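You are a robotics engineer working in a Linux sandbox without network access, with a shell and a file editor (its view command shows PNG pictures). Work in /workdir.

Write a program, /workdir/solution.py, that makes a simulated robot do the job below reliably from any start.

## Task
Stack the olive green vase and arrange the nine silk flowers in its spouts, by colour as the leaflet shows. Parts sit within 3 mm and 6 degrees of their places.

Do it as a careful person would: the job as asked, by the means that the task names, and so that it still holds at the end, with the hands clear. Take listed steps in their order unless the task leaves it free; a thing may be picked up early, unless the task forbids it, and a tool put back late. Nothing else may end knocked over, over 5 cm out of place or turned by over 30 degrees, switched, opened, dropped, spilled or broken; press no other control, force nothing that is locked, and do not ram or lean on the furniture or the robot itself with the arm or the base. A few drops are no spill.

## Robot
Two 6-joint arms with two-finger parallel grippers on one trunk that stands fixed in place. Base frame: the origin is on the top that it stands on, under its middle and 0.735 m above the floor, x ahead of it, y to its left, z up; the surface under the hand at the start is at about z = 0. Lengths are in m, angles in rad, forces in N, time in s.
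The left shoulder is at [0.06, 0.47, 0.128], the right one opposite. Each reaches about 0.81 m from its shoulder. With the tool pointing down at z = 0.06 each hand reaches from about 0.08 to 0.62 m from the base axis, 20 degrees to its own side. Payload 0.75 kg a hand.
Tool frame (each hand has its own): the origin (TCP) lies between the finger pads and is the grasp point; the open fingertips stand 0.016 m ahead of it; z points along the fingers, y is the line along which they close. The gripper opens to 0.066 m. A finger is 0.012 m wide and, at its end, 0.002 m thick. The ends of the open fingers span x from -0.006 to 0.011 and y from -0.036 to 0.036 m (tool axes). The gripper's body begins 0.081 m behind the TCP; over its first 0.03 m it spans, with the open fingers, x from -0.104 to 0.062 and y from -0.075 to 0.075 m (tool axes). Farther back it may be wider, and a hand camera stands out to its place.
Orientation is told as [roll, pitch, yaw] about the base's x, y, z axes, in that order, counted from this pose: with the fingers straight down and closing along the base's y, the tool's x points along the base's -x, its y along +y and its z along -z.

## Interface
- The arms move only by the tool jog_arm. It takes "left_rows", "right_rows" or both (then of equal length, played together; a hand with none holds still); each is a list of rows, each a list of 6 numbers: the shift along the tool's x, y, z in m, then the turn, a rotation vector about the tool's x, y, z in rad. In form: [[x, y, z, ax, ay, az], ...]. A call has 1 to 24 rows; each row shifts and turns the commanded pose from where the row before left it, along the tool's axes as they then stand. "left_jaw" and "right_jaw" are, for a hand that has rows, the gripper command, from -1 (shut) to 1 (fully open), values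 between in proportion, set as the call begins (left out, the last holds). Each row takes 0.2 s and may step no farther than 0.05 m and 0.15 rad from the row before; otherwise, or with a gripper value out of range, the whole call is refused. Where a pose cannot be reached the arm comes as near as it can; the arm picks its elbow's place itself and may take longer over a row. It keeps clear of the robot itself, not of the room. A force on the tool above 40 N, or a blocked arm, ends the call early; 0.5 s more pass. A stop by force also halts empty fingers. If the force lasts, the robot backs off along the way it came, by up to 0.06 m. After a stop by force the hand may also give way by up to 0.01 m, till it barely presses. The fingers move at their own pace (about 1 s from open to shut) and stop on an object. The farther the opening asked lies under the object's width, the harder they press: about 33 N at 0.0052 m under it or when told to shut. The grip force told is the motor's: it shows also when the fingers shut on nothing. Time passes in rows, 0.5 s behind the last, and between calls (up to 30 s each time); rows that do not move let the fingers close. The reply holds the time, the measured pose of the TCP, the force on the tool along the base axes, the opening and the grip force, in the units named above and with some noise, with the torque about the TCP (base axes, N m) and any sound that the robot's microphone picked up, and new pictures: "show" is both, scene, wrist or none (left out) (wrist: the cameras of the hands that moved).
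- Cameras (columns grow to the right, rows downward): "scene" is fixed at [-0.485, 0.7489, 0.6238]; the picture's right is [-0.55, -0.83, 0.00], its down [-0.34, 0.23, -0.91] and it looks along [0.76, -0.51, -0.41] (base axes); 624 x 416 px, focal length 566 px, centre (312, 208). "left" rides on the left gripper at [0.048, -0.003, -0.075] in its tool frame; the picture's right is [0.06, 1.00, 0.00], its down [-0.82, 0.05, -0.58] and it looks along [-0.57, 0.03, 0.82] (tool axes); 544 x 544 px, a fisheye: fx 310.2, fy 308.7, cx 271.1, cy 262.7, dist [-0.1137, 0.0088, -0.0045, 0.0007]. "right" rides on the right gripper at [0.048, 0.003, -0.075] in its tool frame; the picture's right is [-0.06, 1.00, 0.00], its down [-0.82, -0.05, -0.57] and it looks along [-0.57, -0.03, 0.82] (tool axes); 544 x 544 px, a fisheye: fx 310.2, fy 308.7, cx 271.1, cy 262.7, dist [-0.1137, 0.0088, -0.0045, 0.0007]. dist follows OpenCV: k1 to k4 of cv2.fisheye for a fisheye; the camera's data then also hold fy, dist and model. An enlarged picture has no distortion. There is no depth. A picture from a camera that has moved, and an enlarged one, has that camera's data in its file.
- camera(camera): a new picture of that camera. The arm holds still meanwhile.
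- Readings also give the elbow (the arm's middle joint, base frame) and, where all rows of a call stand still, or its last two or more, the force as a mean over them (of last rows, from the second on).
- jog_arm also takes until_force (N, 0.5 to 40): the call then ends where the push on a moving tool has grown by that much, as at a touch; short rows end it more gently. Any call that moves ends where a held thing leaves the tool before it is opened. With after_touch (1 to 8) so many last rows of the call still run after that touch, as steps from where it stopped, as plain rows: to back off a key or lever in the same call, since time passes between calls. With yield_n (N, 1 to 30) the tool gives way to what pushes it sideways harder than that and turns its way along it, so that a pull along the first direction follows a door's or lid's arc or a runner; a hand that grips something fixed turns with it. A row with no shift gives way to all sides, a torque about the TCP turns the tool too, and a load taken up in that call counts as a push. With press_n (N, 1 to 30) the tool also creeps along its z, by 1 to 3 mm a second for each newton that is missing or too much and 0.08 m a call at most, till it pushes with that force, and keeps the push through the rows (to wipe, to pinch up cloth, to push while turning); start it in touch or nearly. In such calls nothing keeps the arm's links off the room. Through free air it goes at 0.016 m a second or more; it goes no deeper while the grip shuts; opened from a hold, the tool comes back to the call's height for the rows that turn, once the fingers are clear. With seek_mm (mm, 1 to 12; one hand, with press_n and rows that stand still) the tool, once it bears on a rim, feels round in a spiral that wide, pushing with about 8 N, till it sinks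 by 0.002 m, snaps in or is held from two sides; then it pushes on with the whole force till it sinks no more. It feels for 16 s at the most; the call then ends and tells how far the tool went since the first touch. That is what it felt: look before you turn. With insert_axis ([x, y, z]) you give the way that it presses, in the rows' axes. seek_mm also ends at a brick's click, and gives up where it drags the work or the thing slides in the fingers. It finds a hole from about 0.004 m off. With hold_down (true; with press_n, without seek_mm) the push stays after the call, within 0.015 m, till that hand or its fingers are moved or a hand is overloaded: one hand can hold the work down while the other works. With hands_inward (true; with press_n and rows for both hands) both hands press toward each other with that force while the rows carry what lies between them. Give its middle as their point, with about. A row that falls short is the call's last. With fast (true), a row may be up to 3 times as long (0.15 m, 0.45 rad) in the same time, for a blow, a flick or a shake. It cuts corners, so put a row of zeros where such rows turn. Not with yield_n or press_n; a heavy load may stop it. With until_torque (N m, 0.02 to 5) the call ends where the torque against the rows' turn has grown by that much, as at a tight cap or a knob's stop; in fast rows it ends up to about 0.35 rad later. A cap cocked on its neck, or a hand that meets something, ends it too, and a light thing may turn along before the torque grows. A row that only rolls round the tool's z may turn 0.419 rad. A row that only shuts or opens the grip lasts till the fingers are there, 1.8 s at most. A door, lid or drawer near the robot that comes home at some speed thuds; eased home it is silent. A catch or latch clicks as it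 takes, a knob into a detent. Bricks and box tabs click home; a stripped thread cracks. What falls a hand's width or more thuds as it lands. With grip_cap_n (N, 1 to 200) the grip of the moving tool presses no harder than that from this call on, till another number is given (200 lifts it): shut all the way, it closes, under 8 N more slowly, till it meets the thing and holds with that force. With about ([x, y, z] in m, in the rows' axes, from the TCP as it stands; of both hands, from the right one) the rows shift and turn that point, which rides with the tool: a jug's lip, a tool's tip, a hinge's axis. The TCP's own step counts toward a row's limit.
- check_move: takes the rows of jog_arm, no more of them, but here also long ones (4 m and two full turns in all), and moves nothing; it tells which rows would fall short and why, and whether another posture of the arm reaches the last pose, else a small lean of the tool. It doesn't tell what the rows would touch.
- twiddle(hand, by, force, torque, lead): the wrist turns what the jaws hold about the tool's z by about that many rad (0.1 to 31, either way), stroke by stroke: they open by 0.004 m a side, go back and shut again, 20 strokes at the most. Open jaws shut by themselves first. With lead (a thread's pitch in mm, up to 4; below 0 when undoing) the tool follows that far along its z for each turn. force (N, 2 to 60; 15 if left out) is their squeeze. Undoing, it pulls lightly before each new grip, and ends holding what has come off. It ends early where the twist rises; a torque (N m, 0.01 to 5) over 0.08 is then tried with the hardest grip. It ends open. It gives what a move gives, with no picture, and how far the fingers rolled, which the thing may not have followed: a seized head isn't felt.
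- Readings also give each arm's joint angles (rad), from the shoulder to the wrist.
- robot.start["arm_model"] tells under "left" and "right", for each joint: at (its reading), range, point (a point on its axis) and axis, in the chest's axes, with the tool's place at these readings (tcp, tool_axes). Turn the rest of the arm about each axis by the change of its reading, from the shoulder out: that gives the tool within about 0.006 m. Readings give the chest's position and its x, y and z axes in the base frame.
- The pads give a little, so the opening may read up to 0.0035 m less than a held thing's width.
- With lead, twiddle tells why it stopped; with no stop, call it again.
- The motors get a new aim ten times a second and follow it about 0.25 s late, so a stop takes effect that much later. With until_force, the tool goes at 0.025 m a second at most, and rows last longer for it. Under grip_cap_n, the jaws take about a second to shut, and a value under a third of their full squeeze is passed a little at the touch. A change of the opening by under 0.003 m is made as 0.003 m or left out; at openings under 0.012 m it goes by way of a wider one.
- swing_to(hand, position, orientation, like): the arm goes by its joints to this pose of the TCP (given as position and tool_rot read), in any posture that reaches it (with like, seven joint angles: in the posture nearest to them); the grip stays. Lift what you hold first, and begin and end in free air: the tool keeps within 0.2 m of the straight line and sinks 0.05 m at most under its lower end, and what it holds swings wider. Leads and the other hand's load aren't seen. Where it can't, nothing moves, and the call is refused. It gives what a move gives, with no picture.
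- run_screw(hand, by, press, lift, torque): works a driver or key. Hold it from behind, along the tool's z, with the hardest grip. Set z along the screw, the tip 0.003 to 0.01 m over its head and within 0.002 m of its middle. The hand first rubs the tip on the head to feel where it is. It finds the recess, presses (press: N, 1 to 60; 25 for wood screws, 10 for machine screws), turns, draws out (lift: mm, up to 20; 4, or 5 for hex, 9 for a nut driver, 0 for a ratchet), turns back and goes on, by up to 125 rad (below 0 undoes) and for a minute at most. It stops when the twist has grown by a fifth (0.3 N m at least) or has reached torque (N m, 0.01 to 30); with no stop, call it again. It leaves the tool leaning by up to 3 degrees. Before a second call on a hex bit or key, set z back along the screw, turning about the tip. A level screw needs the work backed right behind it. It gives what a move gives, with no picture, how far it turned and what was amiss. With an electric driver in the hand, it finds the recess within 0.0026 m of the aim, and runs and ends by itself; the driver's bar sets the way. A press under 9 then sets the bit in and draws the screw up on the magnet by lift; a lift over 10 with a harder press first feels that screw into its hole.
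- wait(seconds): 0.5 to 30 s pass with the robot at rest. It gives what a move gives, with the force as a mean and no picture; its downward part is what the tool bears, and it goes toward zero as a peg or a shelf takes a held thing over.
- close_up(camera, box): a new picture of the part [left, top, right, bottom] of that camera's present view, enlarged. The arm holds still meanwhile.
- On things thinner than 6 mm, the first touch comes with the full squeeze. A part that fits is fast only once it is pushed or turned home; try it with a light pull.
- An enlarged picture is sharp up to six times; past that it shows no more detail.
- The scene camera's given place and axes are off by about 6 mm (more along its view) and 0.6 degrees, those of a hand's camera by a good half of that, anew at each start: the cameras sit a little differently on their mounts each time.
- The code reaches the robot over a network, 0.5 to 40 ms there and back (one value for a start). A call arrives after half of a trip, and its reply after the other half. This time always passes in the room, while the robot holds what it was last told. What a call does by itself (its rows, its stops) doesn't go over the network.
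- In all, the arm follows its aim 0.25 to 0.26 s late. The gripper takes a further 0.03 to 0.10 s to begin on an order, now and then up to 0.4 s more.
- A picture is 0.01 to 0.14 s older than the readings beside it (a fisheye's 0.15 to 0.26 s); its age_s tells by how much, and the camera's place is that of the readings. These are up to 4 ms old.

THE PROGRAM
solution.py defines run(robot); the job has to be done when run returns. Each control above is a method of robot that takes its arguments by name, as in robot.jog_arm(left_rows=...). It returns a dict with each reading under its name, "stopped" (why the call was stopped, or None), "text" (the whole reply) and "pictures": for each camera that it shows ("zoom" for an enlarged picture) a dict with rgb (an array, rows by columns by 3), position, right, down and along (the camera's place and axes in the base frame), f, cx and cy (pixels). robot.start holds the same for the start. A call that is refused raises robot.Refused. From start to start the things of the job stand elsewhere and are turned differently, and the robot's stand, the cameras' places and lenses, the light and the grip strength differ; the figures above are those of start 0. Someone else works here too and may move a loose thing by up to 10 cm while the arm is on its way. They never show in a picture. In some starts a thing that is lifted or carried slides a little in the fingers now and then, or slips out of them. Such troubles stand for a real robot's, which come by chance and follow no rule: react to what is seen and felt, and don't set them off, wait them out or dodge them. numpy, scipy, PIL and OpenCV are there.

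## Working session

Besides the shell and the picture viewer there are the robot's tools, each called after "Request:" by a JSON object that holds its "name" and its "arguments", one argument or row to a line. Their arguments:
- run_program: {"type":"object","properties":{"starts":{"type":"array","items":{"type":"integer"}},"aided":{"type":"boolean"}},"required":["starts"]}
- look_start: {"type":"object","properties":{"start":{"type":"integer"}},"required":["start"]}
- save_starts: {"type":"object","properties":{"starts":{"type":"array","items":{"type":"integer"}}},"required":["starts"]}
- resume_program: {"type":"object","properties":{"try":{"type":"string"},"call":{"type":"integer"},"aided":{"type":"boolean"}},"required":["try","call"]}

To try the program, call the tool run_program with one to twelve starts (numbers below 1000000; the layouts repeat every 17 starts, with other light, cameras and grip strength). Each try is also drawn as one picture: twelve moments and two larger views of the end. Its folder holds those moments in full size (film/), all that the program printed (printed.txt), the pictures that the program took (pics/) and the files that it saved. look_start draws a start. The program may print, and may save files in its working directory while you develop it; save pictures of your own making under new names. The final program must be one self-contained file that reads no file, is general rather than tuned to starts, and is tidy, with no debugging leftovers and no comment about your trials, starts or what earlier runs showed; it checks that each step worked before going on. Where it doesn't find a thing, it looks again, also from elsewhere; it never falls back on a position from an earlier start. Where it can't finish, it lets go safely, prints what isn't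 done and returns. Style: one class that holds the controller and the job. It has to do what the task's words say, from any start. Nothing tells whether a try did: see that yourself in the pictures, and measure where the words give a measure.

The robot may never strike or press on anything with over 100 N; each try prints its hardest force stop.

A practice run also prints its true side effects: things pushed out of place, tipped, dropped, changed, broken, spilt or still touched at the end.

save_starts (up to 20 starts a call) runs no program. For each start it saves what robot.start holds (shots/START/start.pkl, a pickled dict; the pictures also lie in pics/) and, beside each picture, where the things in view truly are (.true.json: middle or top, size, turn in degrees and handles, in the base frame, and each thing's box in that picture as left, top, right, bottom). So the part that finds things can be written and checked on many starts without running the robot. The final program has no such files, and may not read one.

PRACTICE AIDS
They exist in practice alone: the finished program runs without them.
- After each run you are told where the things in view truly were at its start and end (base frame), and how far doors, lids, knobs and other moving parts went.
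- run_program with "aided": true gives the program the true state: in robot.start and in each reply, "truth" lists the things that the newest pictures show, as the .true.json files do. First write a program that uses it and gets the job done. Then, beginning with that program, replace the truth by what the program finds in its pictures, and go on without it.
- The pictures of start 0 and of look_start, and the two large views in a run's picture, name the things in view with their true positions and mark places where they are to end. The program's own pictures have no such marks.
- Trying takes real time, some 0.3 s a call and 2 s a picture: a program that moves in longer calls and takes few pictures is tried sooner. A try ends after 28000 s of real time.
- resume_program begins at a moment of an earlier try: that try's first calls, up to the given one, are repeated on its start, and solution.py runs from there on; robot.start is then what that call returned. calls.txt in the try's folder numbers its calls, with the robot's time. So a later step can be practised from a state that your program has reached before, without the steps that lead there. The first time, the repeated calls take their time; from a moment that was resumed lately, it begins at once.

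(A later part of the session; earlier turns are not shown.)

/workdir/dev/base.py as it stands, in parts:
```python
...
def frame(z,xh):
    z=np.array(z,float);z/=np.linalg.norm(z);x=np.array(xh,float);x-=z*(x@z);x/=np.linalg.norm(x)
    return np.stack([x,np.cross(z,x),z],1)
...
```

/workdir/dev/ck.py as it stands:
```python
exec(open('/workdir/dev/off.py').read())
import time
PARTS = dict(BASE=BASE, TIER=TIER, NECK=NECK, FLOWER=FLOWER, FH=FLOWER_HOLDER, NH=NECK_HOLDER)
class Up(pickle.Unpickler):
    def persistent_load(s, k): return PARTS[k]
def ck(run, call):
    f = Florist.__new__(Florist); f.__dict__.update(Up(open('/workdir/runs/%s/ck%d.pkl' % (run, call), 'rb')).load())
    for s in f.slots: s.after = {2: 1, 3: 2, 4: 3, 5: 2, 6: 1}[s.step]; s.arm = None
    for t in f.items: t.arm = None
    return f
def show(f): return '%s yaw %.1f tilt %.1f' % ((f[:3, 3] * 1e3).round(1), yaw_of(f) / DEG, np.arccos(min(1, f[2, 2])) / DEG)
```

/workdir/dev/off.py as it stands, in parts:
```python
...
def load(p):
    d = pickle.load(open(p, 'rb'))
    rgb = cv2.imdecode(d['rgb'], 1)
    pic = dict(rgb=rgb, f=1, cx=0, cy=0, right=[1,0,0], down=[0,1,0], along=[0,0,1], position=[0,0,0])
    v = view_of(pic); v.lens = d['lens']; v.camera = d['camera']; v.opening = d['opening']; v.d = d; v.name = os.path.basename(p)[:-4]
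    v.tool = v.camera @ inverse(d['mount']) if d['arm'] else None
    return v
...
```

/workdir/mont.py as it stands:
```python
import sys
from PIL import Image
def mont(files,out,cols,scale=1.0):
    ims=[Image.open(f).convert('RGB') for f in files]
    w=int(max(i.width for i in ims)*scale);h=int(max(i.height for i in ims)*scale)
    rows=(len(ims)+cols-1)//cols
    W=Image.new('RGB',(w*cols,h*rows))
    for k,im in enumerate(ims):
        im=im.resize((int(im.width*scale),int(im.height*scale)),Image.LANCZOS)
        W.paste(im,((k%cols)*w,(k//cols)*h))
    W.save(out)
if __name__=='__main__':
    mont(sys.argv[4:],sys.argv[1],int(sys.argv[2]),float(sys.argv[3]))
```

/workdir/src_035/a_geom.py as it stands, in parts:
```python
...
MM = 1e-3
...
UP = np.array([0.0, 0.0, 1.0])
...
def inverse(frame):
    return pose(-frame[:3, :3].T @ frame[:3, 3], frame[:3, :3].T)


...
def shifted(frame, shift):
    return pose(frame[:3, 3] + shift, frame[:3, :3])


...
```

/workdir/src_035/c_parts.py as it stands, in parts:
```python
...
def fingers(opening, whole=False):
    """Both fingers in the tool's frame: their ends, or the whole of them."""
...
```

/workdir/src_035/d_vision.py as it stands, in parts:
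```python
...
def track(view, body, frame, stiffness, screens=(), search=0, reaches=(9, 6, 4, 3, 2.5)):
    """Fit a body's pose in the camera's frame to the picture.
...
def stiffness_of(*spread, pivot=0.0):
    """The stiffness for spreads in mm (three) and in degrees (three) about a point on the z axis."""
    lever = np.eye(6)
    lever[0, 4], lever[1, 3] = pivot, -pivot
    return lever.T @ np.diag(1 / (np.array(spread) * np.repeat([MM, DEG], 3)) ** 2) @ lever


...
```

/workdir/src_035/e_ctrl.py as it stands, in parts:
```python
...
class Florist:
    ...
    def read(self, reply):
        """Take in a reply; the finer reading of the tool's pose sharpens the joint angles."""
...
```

```bash
cd /workdir && for s in 47 48 41; do echo == $s; sed -n '/CHOSE 2/,/CHECK 2/p' runs/035_start$s/log.txt | cut -c1-150 | grep -v LOCATE | head -14; done; echo == 44; grep CAL runs/035_start4[1478]/log.txt | cut -c1-200; sed -n '/CHOSE 3/,/MOVED/p' runs/035_start44/log.txt | cut -c1-150
```

```text
== 47
  54  143s CHOSE 2 left None slot [ 0.   0.  57.7] thing [183.5 136.9  10. ] lean 10 at 63
  69  164s   LOAD pad [-0.4 -0.   0.4] lean 10.0 side 0.4 -> pad [-0.3 -0.  -0.3] lean 10.0 side -1.3 0.78/360 o31.1
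  72  174s   LOAD pad [-0.4 -0.   0.4] lean 10.0 side 0.4 -> pad [-0.4 -0.2  0.2] lean 9.8 side -0.9 0.79/353 o31.1
  73  176s   SIGHT [ 0.1 -2.1 38.3] yaw 0.9 tilt 0.2 0.96/136 
  76  179s   SIGHT [-0.1  0.3 19.4] yaw -0.1 tilt 0.1 0.91/132 
  80  188s   LOWERED True [ 5.   1.4 11.5] err [0. 0. 0.] F [-0.7, -1.3, 10.5]
  84  193s   LOAD pad [-0.4 -0.   0.4] lean 10.0 side 0.4 -> pad [-0.9  0.  -0. ] lean 11.6 side -0.7 0.65/358 o31.1
  85  195s   SIGHT [ 4.   0.6 42.2] yaw -1.4 tilt 1.9 0.94/131 
  92  204s   SIGHT [ 0.2 -0.3 18.3] yaw -0.1 tilt 0.1 0.93/137 
  95  207s   LOWERED True [ 0.8  1.  12.7] err [-0.4 -0.   1. ] F [2.6, -5.4, 13.7]
  99  212s   MOVED pad [-0.4 -0.   0.4] lean 10.0 side 0.4 -> pad [-0.9  0.  -0. ] lean 11.6 side -0.7 0.59/353 o31.1
  99  212s SETBACK the vase tier may have shifted in the fingers 
 103  223s   SHOWN  [ 264.2 -140.3  217.9] yaw -9.3 tilt 52.5
 104  227s   EXAMINED pad [-0.9  0.  -0. ] lean 11.6 side -0.7 -> pad [-0.8  0.   0.1] lean 14.1 side -0.8 0.80/352
== 48
  52  136s CHOSE 2 left None slot [ 0.   0.  57.7] thing [185.6 137.5  10. ] lean 10 at 63
  67  158s   LOAD pad [-0.6  0.   1.5] lean 10.6 side -0.3 -> pad [-1.1  0.1  0.8] lean 10.2 side 0.0 0.70/357 o31.2
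  70  169s   LOAD pad [-0.6  0.   1.5] lean 10.6 side -0.3 -> pad [-0.5  0.2  0.4] lean 11.1 side 0.2 0.76/358 o31.2
  71  171s   SIGHT [-0.6  1.2 41.3] yaw -0.1 tilt 1.3 0.94/125 
  77  180s   SIGHT [ 0.4 -1.1 18.7] yaw -0.0 tilt 0.2 0.91/141 
  82  186s   SIGHT [ 0.4 -0.6 19. ] yaw -0.0 tilt 0.1 0.90/140 
  86  192s   LOWERED True [ 4.   3.5 11.9] err [0. 0. 0.] F [0.9, -1.8, 13.1]
  90  198s   LOAD pad [-0.6  0.   1.5] lean 10.6 side -0.3 -> pad [-0.6  0.2  0.4] lean 11.6 side -0.0 0.80/352 o31.2
  91  200s   SIGHT [ 2.9  3.8 42. ] yaw 0.1 tilt 0.6 0.96/140 
  97  213s   SIGHT [ 0.6  0.9 18.8] yaw 0.1 tilt 0.2 0.90/139 
 102  219s   SIGHT [-0.8  0.3 17.9] yaw -0.1 tilt 0.2 0.92/138 
 107  226s   SIGHT [ 0.2  0.3 19.6] yaw 0.1 tilt 0.1 0.92/138 
 115  235s   LOWERED True [ 2.4  0.7 -1.4] err [-0.3 -0.   0.6] F [-0.9, -0.4, 13.0]
 122  241s   CHECK 2 left -1.2 0.89/342 0.82/350 
== 41
  59  151s CHOSE 2 left None slot [ 0.   0.  57.7] thing [184.9 136.7  10. ] lean 10 at 63
  74  176s   LOAD pad [0.1 0.  0.6] lean 10.0 side -0.3 -> pad [-0.1  0.2  0.1] lean 9.9 side -0.4 0.69/384 o31.3
  76  185s   LOAD pad [0.1 0.  0.6] lean 10.0 side -0.3 -> pad [-0.1  0.2  0.2] lean 10.1 side -0.2 0.80/381 o31.3
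  77  187s   SIGHT [-1.  -2.5 40.1] yaw -0.1 tilt 0.5 0.93/128 
  83  195s   SIGHT [ 1.  -0.2 19.3] yaw -0.2 tilt 0.3 0.92/130 
  88  203s   SIGHT [ 0.6 -0.3 19.6] yaw -0.1 tilt 0.2 0.92/126 
  91  207s   LOWERED True [ 1.9 -0.7 11.2] err [0. 0. 0.] F [2.4, -8.3, 14.6]
  95  218s   LOAD pad [0.1 0.  0.6] lean 10.0 side -0.3 -> pad [-0.8  0.1  0.3] lean 11.7 side -0.0 0.67/379 o31.3
  96  220s   SIGHT [-0.4 -0.8 41.1] yaw -0.3 tilt 2.0 0.92/131 
  99  224s   SIGHT [ 0.8 -0.2 18.2] yaw -0.2 tilt 0.3 0.91/130 
 106  233s   LOWERED True [ 2.4 -0.2 -0.3] err [-0.6 -0.   1.3] F [-0.1, -0.9, 14.6]
 113  239s   CHECK 2 left -0.1 0.82/379 0.83/361 
== 44
runs/035_start41/log.txt:  38   88s CAL [245.3 -27.2  10. ] yaw 11.4 tilt 0.0 [array([ 2.2,  0.6, -0.7, -2.9, -1.2,  2.5]), array([ 0.5,  0.3, -0.3, -0.4,  1.3,  4.1])] [0.97, 0.94]
runs/035_start44/log.txt:  35   82s CAL [252.5 -32.8  10. ] yaw 10.9 tilt 0.0 [array([ 0.8,  0.4, -0.4,  2.9, -3.5,  0.9]), array([ 0.8,  0.4, -0.3, -3.6,  0.8, -2.7])] [0.82, 0.97]
runs/035_start47/log.txt:  30   72s CAL [246.9 -29.   10. ] yaw 11.5 tilt 0.0 [array([-0. , -0.2,  0. ,  2.2, -0.3,  1.5]), array([-0.4, -0.1,  0.1,  0.5,  1.6, -1.8])] [0.93, 0.91]
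runs/035_start48/log.txt:  30   74s CAL [250.1 -25.5  10. ] yaw 12.6 tilt 0.0 [array([ 0.7,  0.3, -0.5, -1.9,  0.9,  4. ]), array([ 1.3,  0.8, -0.5, -1. , -0.9, -2.6])] [0.99, 0.94]
 102  221s CHOSE 3 right None slot [  0.    0.  114.1] thing [ 250.2 -210.9   10. ] lean 14 at 58
 106  231s   LOCATE [ 253.8 -209.8    9.1] yaw 11.3 tilt 0.4 0.75/238 
 109  235s   LOCATE [ 253.9 -210.     9.5] yaw 11.0 tilt 0.1 0.69/328 
 113  244s   LOCATE [ 253.9 -210.2    9. ] yaw 11.1 tilt 0.1 0.76/335 
 120  253s   LOAD pad [0.1 0.  0.7] lean 13.8 side -0.3 -> pad [-0.7  0.5 -0.5] lean 14.3 side -0.2 0.85/250 o15.9
 123  261s   LOAD pad [0.1 0.  0.7] lean 13.8 side -0.3 -> pad [-0.4  0.  -0.6] lean 13.8 side -0.5 0.76/258 o15.9
 124  262s   SIGHT [-0.2  0.3 42.5] yaw -1.1 tilt 0.8 0.79/615 
 130  272s   SIGHT [-0.1 -1.1 20. ] yaw 0.1 tilt 0.2 0.74/729 
 135  279s   SIGHT [ 1.1 -0.1 21.3] yaw 0.0 tilt 0.3 0.72/713 
 140  286s   SIGHT [-0.  -1.3 17.2] yaw -0.1 tilt 0.1 0.74/705 
 145  292s   SIGHT [ 0.3 -0.7 21.7] yaw -0.1 tilt 0.3 0.72/715 
 148  295s   LOWERED True [ 1.6  0.6 12.1] err [0. 0. 0.] F [1.6, 5.1, 11.3]
 152  300s   LOAD pad [0.1 0.  0.7] lean 13.8 side -0.3 -> pad [1.1 0.1 0.7] lean 13.8 side -0.3 0.67/258 o15.9
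 153  302s   SIGHT [ 0.6 -0.  41.3] yaw 0.1 tilt 0.4 0.76/620 
 159  310s   SIGHT [ 0.1  0.5 18.3] yaw -0.1 tilt 0.2 0.72/745 
 164  316s   SIGHT [ 0.9  0.1 15.8] yaw -0.1 tilt 0.1 0.73/749 
 168  322s   LOWERED True [ 5.5  0.1 10.5] err [-0.7  0.   1.5] F [-0.1, 3.5, 12.5]
 172  328s   MOVED pad [0.1 0.  0.7] lean 13.8 side -0.3 -> pad [1.1 0.1 0.7] lean 13.8 side -0.3 0.40/260 o15.9
```

```bash
cd /workdir && grep CAL runs/035_start49/log.txt | cut -c1-200; python3 - <<'E'
import pickle, glob, numpy as np
from types import SimpleNamespace
np.set_printoptions(precision=1, suppress=True, linewidth=200)
for s in (44, 49, 48):
    for p in sorted(glob.glob('runs/035_start%d/v/00[0-3]*.pkl' % s)):
        d = pickle.load(open(p, 'rb'))
        F = [f for f in d['fits'] if f[0] == 16]
        if F:
            b = max(F, key=lambda f: f[3]); print(s, p[-8:-4], d['arm'], '%.2f/%d' % b[3:5], np.linalg.inv(b[2])[:3, 3] * 1e3, sorted(round(f[3], 2) for f in F))
E
python3 mont.py /tmp/m.png 3 0.9 runs/035_start44/v/0001.jpg runs/035_start49/v/0001.jpg runs/035_start49/v/0002.jpg
```

```text
  34   80s CAL [249.2 -25.2  10. ] yaw 12.2 tilt 0.0 [array([ 0.4,  0.3, -0.2, -0.2,  0.2,  4.8]), array([-0. ,  0.6, -0.9,  0.8,  0.9, -0.7])] [0.82, 0.99]
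44 0001 left 0.73/190 [ 48.   -2.8 -73.8] [np.float64(0.64), np.float64(0.67), np.float64(0.69), np.float64(0.72), np.float64(0.73)]
44 0002 right 0.97/197 [ 45.4   1.2 -70.5] [np.float64(0.46), np.float64(0.57), np.float64(0.97), np.float64(0.97), np.float64(0.97)]
44 0022 left 0.78/183 [ 48.7  -2.3 -77.3] [np.float64(0.68), np.float64(0.69), np.float64(0.72), np.float64(0.72), np.float64(0.78)]
44 0025 left 0.82/186 [ 48.8  -2.4 -77.6] [np.float64(0.69), np.float64(0.69), np.float64(0.72), np.float64(0.78), np.float64(0.82)]
44 0028 left 0.80/186 [ 48.8  -2.4 -77.6] [np.float64(0.52), np.float64(0.68), np.float64(0.69), np.float64(0.76), np.float64(0.8)]
44 0031 left 0.74/193 [ 48.   -2.9 -73.9] [np.float64(0.53), np.float64(0.73), np.float64(0.73), np.float64(0.73), np.float64(0.74)]
44 0034 left 0.72/190 [ 47.8  -2.9 -74.7] [np.float64(0.65), np.float64(0.65), np.float64(0.69), np.float64(0.72), np.float64(0.72)]
49 0001 left 0.82/180 [ 49.9  -6.4 -78.7] [np.float64(0.65), np.float64(0.66), np.float64(0.81), np.float64(0.81), np.float64(0.82)]
49 0002 right 0.99/180 [ 50.8   4.1 -78.5] [np.float64(0.64), np.float64(0.65), np.float64(0.99), np.float64(0.99), np.float64(0.99)]
49 0021 left 0.82/189 [ 49.   -7.  -75.4] [np.float64(0.58), np.float64(0.59), np.float64(0.82), np.float64(0.82), np.float64(0.82)]
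49 0024 left 0.79/186 [ 49.7  -6.5 -78.2] [np.float64(0.73), np.float64(0.79), np.float64(0.79), np.float64(0.79), np.float64(0.79)]
49 0027 left 0.80/189 [ 49.1  -7.  -75.6] [np.float64(0.56), np.float64(0.57), np.float64(0.79), np.float64(0.79), np.float64(0.8)]
49 0030 left 0.77/189 [ 49.   -6.9 -75.4] [np.float64(0.52), np.float64(0.77), np.float64(0.77), np.float64(0.77), np.float64(0.77)]
49 0033 left 0.80/189 [ 49.   -6.9 -75.5] [np.float64(0.64), np.float64(0.77), np.float64(0.77), np.float64(0.78), np.float64(0.8)]
48 0001 left 0.99/190 [ 48.9  -2.1 -74.1] [np.float64(0.66), np.float64(0.98), np.float64(0.99), np.float64(0.99), np.float64(0.99)]
48 0002 right 0.90/181 [ 50.1   4.5 -78.4] [np.float64(0.58), np.float64(0.58), np.float64(0.88), np.float64(0.9), np.float64(0.9)]
48 0008 right 0.94/187 [ 50.2   4.6 -77.9] [np.float64(0.56), np.float64(0.68), np.float64(0.94), np.float64(0.94), np.float64(0.94)]
```

View /tmp/m.png

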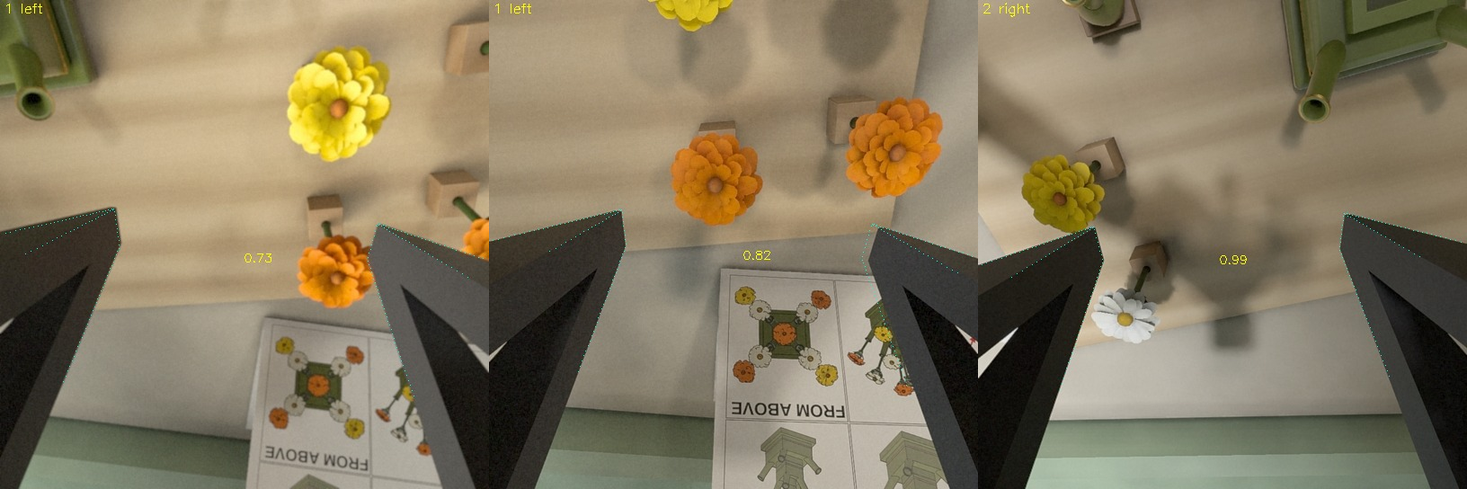

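```bash
cd /workdir && cat > dev/p23.py <<'E'
exec(open('/workdir/dev/ck.py').read())
for run in sorted(glob.glob('runs/035_*') + glob.glob('runs/031_*') + glob.glob('runs/02[3-6]_*')):
  for c in (1, 2):
    p = '%s/v/%04d.pkl' % (run, c)
    if not os.path.exists(p): continue
    v = load(p); m = v.d['mount']; body = fingers(v.opening)
    old = max(v.d['fits'], key=lambda f: f[3])
    fits = [track(v, body, shifted(inverse(m), UP * d * MM), stiffness_of(5, 5, 5, 0.1, 0.1, 0.1), search=45, reaches=(14, 9, 6, 4, 3, 2.5)) for d in range(-16, 17, 4)]
    b = max(fits, key=lambda f: f.match)
    print(run[-11:], v.d['arm'][0], 'old %.2f' % old[3], 'new %.2f' % b.match, (b.frame[:3, 3] - inverse(m)[:3, 3]) * 1e3, ' '.join('%2.0f' % (99 * f.match) for f in fits))
E
python3 dev/p23.py
```

```text
023_start24 l old 0.97 new 0.97 [ 0.  0. -0.] 69 66 66 96 96 96 96 53 48
023_start24 r old 0.94 new 0.94 [ 0.  0. -0.] 71 74 73 93 93 93 93 53 51
023_start25 l old 0.96 new 0.96 [-0. -0.  0.] 67 69 69 95 95 95 94 52 54
023_start25 r old 0.96 new 0.96 [-0. -0.  0.] 68 64 66 95 95 95 80 55 55
023_start26 l old 0.95 new 0.96 [-0. -0.  0.] 68 62 63 94 94 95 94 54 58
023_start26 r old 1.00 new 1.00 [ 0.   0.  -0.1] 81 71 71 99 99 99 99 56 57
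023_start27 l old 0.93 new 0.93 [ 0.  0. -0.] 74 75 75 92 92 92 92 56 58
023_start27 r old 0.96 new 0.96 [-0.  0. -0.] 70 75 66 95 95 95 95 51 49
023_start28 l old 0.89 new 0.89 [-0.  0. -0.] 67 68 64 88 88 88 88 45 41
023_start28 r old 0.98 new 0.99 [-0. -0.  0.] 69 66 65 98 98 98 98 48 51
023_start29 l old 0.93 new 0.93 [ 0. -0. -0.] 70 70 70 92 92 92 63 60 53
023_start29 r old 0.89 new 0.89 [-0.  0. -0.] 70 69 60 88 88 88 88 50 53
024_start21 l old 0.97 new 0.97 [0. 0. 0.] 60 67 67 96 96 96 96 53 49
024_start21 r old 0.71 new 0.71 [ 1.3 -1.1  4.7] 64 65 65 70 70 70 71 69 61
/024_start3 l old 0.97 new 0.97 [ 0. -0.  0.] 68 70 70 96 96 96 96 75 47
/024_start3 r old 0.99 new 0.98 [-0.  0. -0.] 69 68 68 98 97 97 97 52 52
024_start30 l old 0.93 new 0.93 [0. 0. 0.] 69 70 70 91 92 92 62 52 51
024_start30 r old 0.74 new 0.76 [ 0.9 -0.6  3. ] 60 68 68 73 73 72 75 73 49
024_start31 l old 0.98 new 0.98 [-0.  0.  0.] 66 63 63 97 97 97 97 59 54
024_start31 r old 0.98 new 0.98 [-0.  0. -0.] 73 68 68 97 97 97 97 53 51
024_start32 l old 0.99 new 0.99 [-0.  0. -0.] 71 73 72 99 99 99 54 56 57
024_start32 r old 0.98 new 0.98 [ 0.  -0.   0.1] 75 79 68 97 97 96 62 61 61
024_start33 l old 0.99 new 0.99 [ 0.  0. -0.] 68 67 67 98 98 98 98 45 59
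024_start33 r old 0.96 new 0.96 [ 0.  -0.   0.1] 67 65 66 94 95 95 95 56 52
025_start21 l old 0.97 new 0.97 [0. 0. 0.] 60 67 67 96 96 96 96 53 49
025_start21 r old 0.71 new 0.71 [ 1.3 -1.1  4.7] 64 65 65 70 70 70 71 69 61
/025_start3 l old 0.97 new 0.97 [ 0. -0.  0.] 68 70 70 96 96 96 96 75 47
/025_start3 r old 0.99 new 0.98 [-0.  0. -0.] 69 68 68 98 97 97 97 52 52
026_start34 l old 0.81 new 0.82 [ 0.  -0.1  0.1] 72 75 64 80 81 82 69 49 56
026_start34 r old 0.92 new 0.93 [-0.  0. -0.] 49 74 59 92 92 92 92 70 44
026_start35 l old 0.92 new 0.93 [-0.  -0.   0.1] 54 73 74 93 92 92 92 47 46
026_start35 r old 0.96 new 0.96 [-0. -0.  0.] 61 79 65 95 95 95 79 57 56
031_start36 l old 0.88 new 0.89 [ 0.  -0.1  0.1] 69 67 59 88 87 88 53 54 45
031_start36 r old 0.91 new 0.92 [ 0.  -0.   0.1] 66 71 58 91 91 91 91 53 49
031_start39 l old 0.99 new 0.99 [ 0. -0.  0.] 67 65 65 97 98 98 86 56 54
031_start39 r old 0.98 new 0.98 [0. 0. 0.] 76 66 67 97 97 97 97 59 56
035_start40 l old 0.95 new 0.95 [-0.  0. -0.] 67 67 67 94 94 94 58 50 48
035_start40 r old 1.00 new 1.00 [ 0.   0.  -0.1] 73 73 72 99 99 99 99 55 54
035_start41 l old 0.78 new 0.83 [-0.6 -1.2  3. ] 61 69 69 77 78 75 82 74 60
035_start41 r old 0.83 new 0.88 [-0.   0.1 -0.1] 67 69 69 87 84 83 79 54 51
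035_start42 l old 0.95 new 0.95 [-0.  0. -0.] 77 71 67 94 93 93 93 56 54
035_start42 r old 0.98 new 0.99 [-0. -0.  0.] 70 67 68 98 98 98 98 74 44
035_start43 l old 0.98 new 0.99 [0. 0. 0.] 52 74 72 98 98 98 98 51 49
035_start43 r old 0.94 new 0.96 [-0.  0. -0.] 59 72 61 95 95 95 95 57 58
035_start44 l old 0.73 new 0.74 [ 0. -0.  0.] 64 64 64 73 72 68 69 55 50
035_start44 r old 0.97 new 0.97 [-0.  0. -0.] 69 67 67 96 96 96 56 51 49
035_start45 l old 0.88 new 0.88 [ 0.  0. -0.] 73 70 71 88 88 87 87 42 47
035_start45 r old 0.89 new 0.89 [ 0. -0. -0.] 70 70 58 88 88 88 52 56 52
035_start46 l old 0.92 new 0.93 [-0. -0.  0.] 70 72 72 92 92 92 92 46 47
035_start46 r old 0.95 new 0.95 [-0.  0. -0.] 67 67 67 94 94 94 94 92 51
035_start47 l old 0.93 new 0.93 [ 0.  0. -0.] 65 66 65 92 92 92 92 52 53
035_start47 r old 0.91 new 0.91 [-0.  0. -0.] 54 79 80 90 90 90 55 51 50
035_start48 l old 0.99 new 0.99 [ 0. -0.  0.] 68 65 65 98 98 98 98 48 35
035_start48 r old 0.90 new 0.88 [-0.   0.1 -0.1] 51 72 72 87 86 87 70 55 49
035_start49 l old 0.82 new 0.82 [ 0. -0.  0.] 68 65 79 80 80 81 55 55 53
035_start49 r old 0.99 new 0.99 [ 0. -0. -0.] 60 63 63 98 98 98 98 55 61
035_start50 l old 0.97 new 0.97 [ 0. -0.  0.] 68 69 66 96 96 96 85 55 51
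035_start50 r old 0.98 new 0.98 [-0.  0. -0.] 65 64 64 97 97 97 97 97 44
035_start51 l old 0.89 new 0.88 [ 0.   0.1 -0.1] 71 69 70 87 87 87 74 60 55
035_start51 r old 0.90 new 0.96 [ 0.   0.  -0.1] 79 80 70 93 95 95 94 60 62
```

```bash
cd /workdir && ls && wc -l src/* && cat mk.sh && diff -r src src_035 && echo same
```

```text
__pycache__
dev
mk.sh
mont.py
pics
runs
shots
solution.py
src
src_026
src_031
src_035
start0
   77 src/a_geom.py
   81 src/b_shape.py
  205 src/c_parts.py
  371 src/d_vision.py
  307 src/e_ctrl.py
  243 src/f_see.py
  159 src/g_plan.py
  336 src/h_job.py
   76 src/i_main.py
    4 src/z_run.py
 1859 total
#!/bin/bash
# mk.sh [dev tail]: builds solution.py
cd /workdir
if [ -n "$1" ]; then cat src/[a-y]_*.py dev/hooks.py dev/$1 > solution.py; else cat src/[a-z]_*.py > solution.py; fi
python3 -m py_compile solution.py && date
same
```

```bash
cd /workdir && cat src/a_geom.py src/b_shape.py src/c_parts.py
```

```text
import itertools
from types import SimpleNamespace as Record

import cv2
import numpy as np
from scipy.linalg import block_diag
from scipy.optimize import least_squares, linear_sum_assignment
from scipy.spatial.transform import Rotation

MM = 1e-3
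DEG = np.pi / 180
UP = np.array([0.0, 0.0, 1.0])


# ---------------------------------------------------------------- rigid motions

def unit(v):
    v = np.asarray(v, float)
    return v / (np.linalg.norm(v, axis=-1, keepdims=True) + 1e-15)


def length(v):
    return np.linalg.norm(v, axis=-1)


def turn(vector):
    """The rotation matrix of a rotation vector."""
    return cv2.Rodrigues(np.asarray(vector, float))[0]


def turn_vector(matrix):
    return Rotation.from_matrix(matrix).as_rotvec()


def pose(position=(0, 0, 0), axes=np.eye(3)):
    out = np.eye(4)
    out[:3, :3], out[:3, 3] = axes, position
    return out


def inverse(frame):
    return pose(-frame[:3, :3].T @ frame[:3, 3], frame[:3, :3].T)


def carry(frame, points):
    """Points given in a frame, told in that frame's parent."""
    return np.asarray(points, float) @ frame[:3, :3].T + frame[:3, 3]


def axes_along(z, x_hint):
    z = unit(z)
    x = unit(np.asarray(x_hint, float) - z * np.dot(x_hint, z))
    return np.stack([x, np.cross(z, x), z], axis=1)


def nudge(frame, twist):
    """A frame shifted and turned along its own axes."""
    return frame @ pose(twist[:3], turn(twist[3:]))


def twist_between(start, end):
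    step = inverse(start) @ end
    return np.r_[step[:3, 3], turn_vector(step[:3, :3])]


def shifted(frame, shift):
    return pose(frame[:3, 3] + shift, frame[:3, :3])


def lifted(frame, distance):
    """A frame moved along its own z."""
    return frame @ pose(UP * distance)


def spun(frame, degrees):
    """A frame turned about its own z."""
    return frame @ pose(axes=turn(UP * degrees * DEG))


# ---------------------------------------------------------------- shapes of the parts

def lathe(profile, sides=20):
    """The rings of a round convex body from (height, radius) pairs in mm."""
    angle = np.arange(sides) * 2 * np.pi / sides
    return np.array([np.c_[r * np.cos(angle), r * np.sin(angle), np.full(sides, z)]
                     for z, r in profile]) * MM


def block(half, low, high, round_by=0.0):
    """The rings of a square block with rounded edges, in mm."""
    signs = np.array([[1, 1], [-1, 1], [-1, -1], [1, -1]], float)
    if not round_by:
        return np.array([np.c_[signs * half, np.full(4, z)] for z in (low, high)]) * MM
    angle = (np.arange(4)[:, None] * 90 + np.array([0, 30, 60, 90])).ravel() * DEG
    corners = np.repeat(signs, 4, axis=0) * (half - round_by)
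    rings = []
    for lift in np.array([-80, -55, -28, -0.01, 0.01, 28, 55, 80]) * DEG:
        z = (high - round_by if lift > 0 else low + round_by) + round_by * np.sin(lift)
        reach = round_by * np.cos(lift) * np.c_[np.cos(angle), np.sin(angle)]
        rings.append(np.c_[corners + reach, np.full(16, z)])
    return np.array(rings) * MM


def shape(pieces, spacing=5.0):
    """A shape from convex (rings, kind) pieces; its outline is looked for every so many pixels.

    Kinds: 'green' and 'plain' bodies show outlines and creases, 'smooth' green ones only
    outlines along their length, 'open' ones go on past their first ring and a green 'stem'
    past its last, 'mute' ones only hide what is behind them; 'mouth' and 'hole' are outlines
    drawn on a face, green or dark inside.
    """
    points, edges, faces, normals, offsets, firsts, kinds, balls = [], [], [], [], [], [], [], []
    point_count = face_count = 0
    for rings, kind in pieces:
        m, n = rings.shape[:2]
        after = np.roll(rings, -1, axis=1)
        walls = np.cross(after[1:] - rings[:-1], rings[1:] - after[:-1]).reshape(-1, 3)
        caps = [np.cross(rings[k], after[k]).sum(0) * sign for k, sign in ((0, -1), (-1, 1))]
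        facing = unit(np.vstack([walls, caps]))
        corners = rings.reshape(-1, 3)
        i, j = np.divmod(np.arange(m * n), n)
        below = np.where(i == 0, len(walls), (i - 1) * n + j)
        above = np.where(i == m - 1, len(walls) + 1, i * n + j)
        around = np.c_[i * n + j, i * n + (j + 1) % n, below, above]
        along = np.c_[i * n + j, (i + 1) * n + j, i * n + (j - 1) % n, i * n + j][:-n]
        chosen = {'mute': around[:0], 'smooth': along, 'mouth': around[-n:],
                  'hole': around[-n:], 'open': np.vstack([around[n:], along]),
                  'stem': np.vstack([around[:-n], along])}.get(kind, np.vstack([around, along]))
        points.append(corners)
        edges.append(chosen[:, :2] + point_count)
        faces.append(chosen[:, 2:] + face_count)
        kinds += [kind] * len(chosen)
        normals.append(facing)
        offsets.append((facing @ corners.T).max(1))
        firsts.append(face_count)
        balls.append(np.r_[corners.mean(0), length(corners - corners.mean(0)).max()])
        point_count, face_count = point_count + len(corners), face_count + len(facing)
    return Record(points=np.vstack(points), edges=np.vstack(edges), faces=np.vstack(faces),
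                  kinds=np.array(kinds), normals=np.vstack(normals), offsets=np.hstack(offsets),
                  firsts=np.r_[firsts, face_count], balls=np.array(balls), spacing=spacing)


def crosses(body, eye, ends):
    """For each end, whether the straight way to it from the eye passes through the body."""
    hit = np.zeros(len(ends), bool)
    way = ends - eye
    span = (way * way).sum(1) + 1e-12
    for k, ball in enumerate(body.balls):
        nearest = np.clip(way @ (ball[:3] - eye) / span, 0, 1)
        near = np.flatnonzero(~hit & (length(eye + nearest[:, None] * way - ball[:3]) < ball[3]))
        if len(near):
            part = slice(body.firsts[k], body.firsts[k + 1])
            rate = way[near] @ body.normals[part].T
            at = (body.offsets[part] - body.normals[part] @ eye) / np.where(rate == 0, 1e-15, rate)
            enter = np.where(rate < 0, at, 0).max(1)
            leave = np.where(rate >= 0, at, 1).min(1)
            hit[near] = np.maximum(enter, 0) < np.minimum(leave, 1)
    return hit


def spout_frames(reach, height, lean):
    """The four mouths of a part, with z pointing out of each; mm and degrees."""
    outs = [turn(UP * (45 + 90 * k) * DEG)[:, 0] for k in range(4)]
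    return [pose((out * reach + UP * height) * MM,
                 axes_along(out * np.sin(lean * DEG) + UP * np.cos(lean * DEG), out))
            for out in outs]


def spout(mouth, size):
    pieces = [([(-size, 8.0), (-10, 6.8)], 'smooth'), ([(-10, 6.8), (-1.2, 8.6)], 'smooth'),
              ([(-1.2, 9.3), (-0.1, 9.3)], 'mute'), ([(-0.1, 7.35), (0, 7.35)], 'mouth')]
    return [(carry(mouth, lathe(profile)), kind) for profile, kind in pieces]


def placed(frame, pieces):
    return [(carry(frame, rings), kind) for rings, kind in pieces]


def beads(start, end, radius, count):
    """A row of balls (x, y, z, radius) that stands in for a thing when clearance is checked."""
    return np.c_[np.linspace(start, end, count), np.full(count, radius)] * MM


def spout_beads(mouths):
    return np.vstack([beads(m[:3, 3] / MM - 2 * m[:3, 2], m[:3, 3] / MM - 42 * m[:3, 2], 10, 5)
                      for m in mouths])


def part(pieces, balls, holder=None, **facts):
    """A kind of thing; 'standing' is its shape as it is laid out, in its holder if it has one."""
    return Record(pieces=pieces, shape=shape(pieces), balls=np.vstack(balls), holder=holder,
                  standing=shape(pieces + (holder.pieces if holder else [])), **facts)


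def balls_at(frame, kind):
    return np.c_[carry(frame, kind.balls[:, :3]), kind.balls[:, 3]]


def grasp_pose(height, lean):
    """The tool's pose in a part's frame, the pads on its axis and the camera on its foot's side."""
    axes = axes_along([np.sin(lean * DEG), 0, -np.cos(lean * DEG)], -UP)
    return pose(UP * height * MM - axes @ PAD, axes)


def spare_grasps(*heights):
    """Any ways to grasp a fallen part, for moving it to where it can be taken properly."""
    return [spun(grasp_pose(height, lean), flip)
            for height in heights for lean in (70, 90, 110, 125) for flip in (0, 180)]


def lying_pose(foot, tilt, middle):
    """A part on its side: its foot's height, its axis' rise and the point of it over the origin."""
    axis = np.array([np.cos(tilt * DEG), 0, np.sin(tilt * DEG)])
    return pose(np.array([-middle * axis[0], 0, foot]) * MM, axes_along(axis, -UP))


def fingers(opening, whole=False):
    """Both fingers in the tool's frame: their ends, or the whole of them."""
    root = (-56, -26.6, 22.7, 7.2, 36.8) if whole else (-20, -13.8, 16.05, 3.57, 18.5)
    pieces = []
    for side in (1, -1):
        rings = np.array([[[x1, y1, z], [x0, y1, z], [x0, y0, z], [x1, y0, z]]
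                          for z, x0, x1, y0, y1 in (root, (16, -1.0, 9.4, -0.09, 0.2))]) * MM
        rings[..., 1] = side * (rings[..., 1] + opening / 2)
        pieces.append((rings[:, ::side], 'open'))
    return shape(pieces)


def hand_beads(opening):
    """Balls that cover the fingers, the rail, both camera brackets and the wrist."""
    half = opening / MM / 2
    rows = [beads((0, -62, -92), (0, 62, -92), 27, 6), beads((54, 0, -88), (54, 0, -88), 20, 1),
            beads((-90, 0, -112), (-50, 0, -122), 29, 2), beads((0, 0, -125), (0, 0, -205), 38, 3)]
    for side in (1, -1):
        for z, x0, x1, y, radius, count in ((12, 3.5, 3.5, 1.5, 5.5, 1), (3, -1, 7, 4, 5.5, 2),
                                            (-8, -4, 8, 7, 7, 2), (-22, -7, 9, 11, 10, 2),
                                            (-40, -13, 14, 15, 14, 2), (-60, -14, 16, 17, 17, 2)):
            rows.append(beads((x0, side * (half + y), z), (x1, side * (half + y), z), radius, count))
    return np.vstack(rows)


BOARD_TOP = 10 * MM
HEAD_HEIGHT = 105 * MM
STEM_SAG = 4 * DEG                  # how far a stem leans over in a slanted spout
PAD = np.array([3.5, 0, 8]) * MM    # the middle between the fingers' ends, in the tool's frame
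BASE_MOUTHS = spout_frames(79.5, 93.5, 36.0)
TIER_MOUTHS = spout_frames(44.65, 90.9, 24.3)
NECK_MOUTH = pose(UP * 74 * MM)
BASE_SOCKET = pose(UP * 71.7 * MM)
TIER_SOCKET = pose(UP * 71.5 * MM)

FLOWER_HOLDER = part([(block(12.8, 0, 30), 'plain')], [beads((0, 0, 8), (0, 0, 19), 18, 2)])
NECK_HOLDER = part([(block(18.85, 0, 16), 'plain')], [beads((0, 0, 0), (0, 0, 0), 26, 1)])
BASE = part([(block(53.85, 0, 14, 3.2), 'green'), (block(44.95, 13.8, 55.25, 5), 'green'),
             (block(46.1, 24.75, 26.55, 0.85), 'plain'), (block(25.55, 53, 71.7), 'green'),
             (block(17.25, 71.7, 71.75), 'hole')] + sum((spout(m, 55) for m in BASE_MOUTHS), []),
            [beads((x, -33, z), (x, 33, z), 25, 3) for x in (-33, 0, 33) for z in (10, 38)]
            + [beads((0, 0, 45), (0, 0, 45), 36, 1), spout_beads(BASE_MOUTHS)],
            name='vase base', middle=50 * MM, width=70 * MM, patch=45 * MM)
TIER = part([(block(16.6, 0, 15), 'green'), (block(25.45, 14, 51.65, 3.25), 'green'),
             (block(25.95, 22.4, 24.2, 0.85), 'plain'),
             (lathe([(50, 15.5), (71.5, 15.5)], 28), 'green'),
             (lathe([(71.5, 10.4), (71.55, 10.4)], 28), 'hole')]
            + sum((spout(m, 50) for m in TIER_MOUTHS), []),
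            [beads((x, -12, z), (x, 12, z), 18, 2) for x in (-12, 12) for z in (17, 40)]
            + [beads((0, 0, 60), (0, 0, 60), 18, 1), spout_beads(TIER_MOUTHS)],
            name='vase tier', middle=50 * MM, width=35 * MM, depth=14 * MM, around=85 * MM,
            grasps=[grasp_pose(63, lean) for lean in (6, 10)], spins=range(0, 360, 90),
            lying=None, patch=28 * MM,
            thickness=31 * MM, opening=42 * MM, approach=55 * MM, lift=30 * MM, play=0.8 * MM)
NECK = part([(lathe([(15.1, 16.27), (27.8, 16.27), (38.6, 7.6)], 28), 'green'),
             (lathe([(0, 9.6), (15.3, 9.6)], 28), 'green')] + spout(NECK_MOUTH, 42),
            [beads((0, 0, 10), (0, 0, 23), 17, 2), spout_beads([NECK_MOUTH])], NECK_HOLDER,
            name='vase neck', middle=35 * MM, width=18 * MM, depth=15.1 * MM, around=55 * MM,
            grasps=[grasp_pose(58, lean) for lean in (8, 14)], spins=range(0, 360, 15),
            lying=lying_pose(17.5, -4, 28), low_grasps=[grasp_pose(50, lean) for lean in (58, 70, 80)],
            spare_grasps=spare_grasps(55, 8), patch=11.5 * MM,
            thickness=14 * MM, opening=40 * MM, approach=45 * MM, lift=35 * MM, play=0.8 * MM)
FLOWER = part([(lathe([(0, 1.6), (3, 2.88), (70, 2.88)]), 'stem'),
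               (lathe([(70, 2.88), (77, 5.8)]), 'smooth'), (lathe([(78, 5), (88, 10), (100, 8)], 8), 'green'),
               (lathe([(77, 5.9), (92, 15), (104, 22), (113, 17)], 12), 'mute')],
              [beads((0, 0, 3), (0, 0, 78), 5, 9), beads((0, 0, 103), (0, 0, 103), 23, 1)],
              FLOWER_HOLDER, name='flower', middle=60 * MM, width=13 * MM, depth=35 * MM, around=45 * MM,
              grasps=[grasp_pose(62, 58)], spins=range(0, 360, 10),
              lying=lying_pose(2.7, 10, 50), low_grasps=[grasp_pose(62, 58)],
              spare_grasps=spare_grasps(62, 45),
              thickness=5.5 * MM, opening=28 * MM, approach=45 * MM, lift=48 * MM, play=1.8 * MM)
STEM = shape([(lathe([(0, 1.6), (3, 2.88), (50, 2.88)]), 'stem')], spacing=2.0)
STAND = np.vstack([beads((0, 0, 25), (0, 0, 25), 62, 1), beads((0, 0, 80), (-200, 0, 600), 45, 12)])


# ---------------------------------------------------------------- arm kinematics

def chain_of(start, name):
    """An arm's axes, joint places and tool pose with all six joints at zero."""
    model = start['arm_model'][name]
    real = [k for k, (low, high) in enumerate(model['range']) if high > low]
    chest = pose(start['chest position'], np.array(start['chest axes']).T)
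    tool = pose(model['tcp'], Rotation.from_matrix(np.array(model['tool_axes']).T).as_matrix())
    chain = Record(real=real, limits=np.array(model['range'])[real], tool=chest @ tool,
                   axes=unit(np.array(model['axis'])[real] @ chest[:3, :3].T),
                   points=carry(chest, np.array(model['point'])[real]))
    links = link_frames(chain, -np.array(model['at'])[real])
    chain.axes = np.einsum('kij,kj->ki', links[:, :3, :3], chain.axes)
    chain.points = np.array([carry(link, point) for link, point in zip(links, chain.points)])
    chain.tool = links[5] @ chain.tool
    return chain


def link_frames(chain, angles):
    """How each link is moved from its zero place; angles may be a stack of postures."""
    angles = np.asarray(angles, float)
    out = np.zeros(angles.shape + (4, 4))
    spin = Rotation.from_rotvec((angles[..., None] * chain.axes).reshape(-1, 3)).as_matrix()
    out[..., :3, :3] = spin.reshape(angles.shape + (3, 3))
    out[..., :3, 3] = chain.points - np.einsum('...kij,kj->...ki', out[..., :3, :3], chain.points)
    out[..., 3, 3] = 1
    for k in range(1, 6):
        out[..., k, :, :] = out[..., k - 1, :, :] @ out[..., k, :, :]
    return out


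def tool_at(chain, angles):
    return link_frames(chain, angles)[..., 5, :, :] @ chain.tool


def jacobian(chain, angles, point):
    """Rates of a point that rides with the tool, and of the tool's turn, in base axes."""
    links = link_frames(chain, angles)
    axes = np.einsum('kij,kj->ki', links[:, :3, :3], chain.axes)
    places = np.einsum('kij,kj->ki', links[:, :3, :3], chain.points) + links[:, :3, 3]
    return np.vstack([np.cross(axes, point - places).T, axes.T])


def angle_about(axis, start, end):
    start, end = start - axis * (axis @ start), end - axis * (axis @ end)
    return np.arctan2(axis @ np.cross(start, end), start @ end)


def wrapped(angle):
    return (angle + np.pi) % (2 * np.pi) - np.pi


def solve_arm(chain, tool):
    """The elbow-up posture with a bent-down wrist that gives a tool pose, or None."""
    shoulder, elbow, wrist = chain.points[[1, 2, 4]]
    axes = chain.axes
    move = tool @ inverse(chain.tool)
    target = carry(move, wrist) - shoulder
    upper, fore = elbow - shoulder, wrist - elbow
    cosine = (target @ target - upper @ upper - fore @ fore) / (2 * length(upper) * length(fore))
    if abs(cosine) > 1:
        return None
    bent = wrapped(np.arccos(cosine) - angle_about(axes[2], upper, fore))
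    swing = angle_about(axes[0], np.cross(axes[1], UP), target)
    lean = angle_about(axes[1], upper + turn(axes[2] * bent) @ fore,
                       turn(-axes[0] * swing) @ target)
    rest = (turn(axes[0] * swing) @ turn(axes[1] * lean) @ turn(axes[2] * bent)).T @ move[:3, :3]
    last = rest @ axes[5]
    roll = angle_about(axes[3], np.cross(axes[4], axes[3]), last)
    pitch = angle_about(axes[4], axes[5], turn(-axes[3] * roll) @ last)
    rest = (turn(axes[3] * roll) @ turn(axes[4] * pitch)).T @ rest
    return np.array([swing, lean, bent, roll, pitch, angle_about(axes[5], axes[4], rest @ axes[4])])
```

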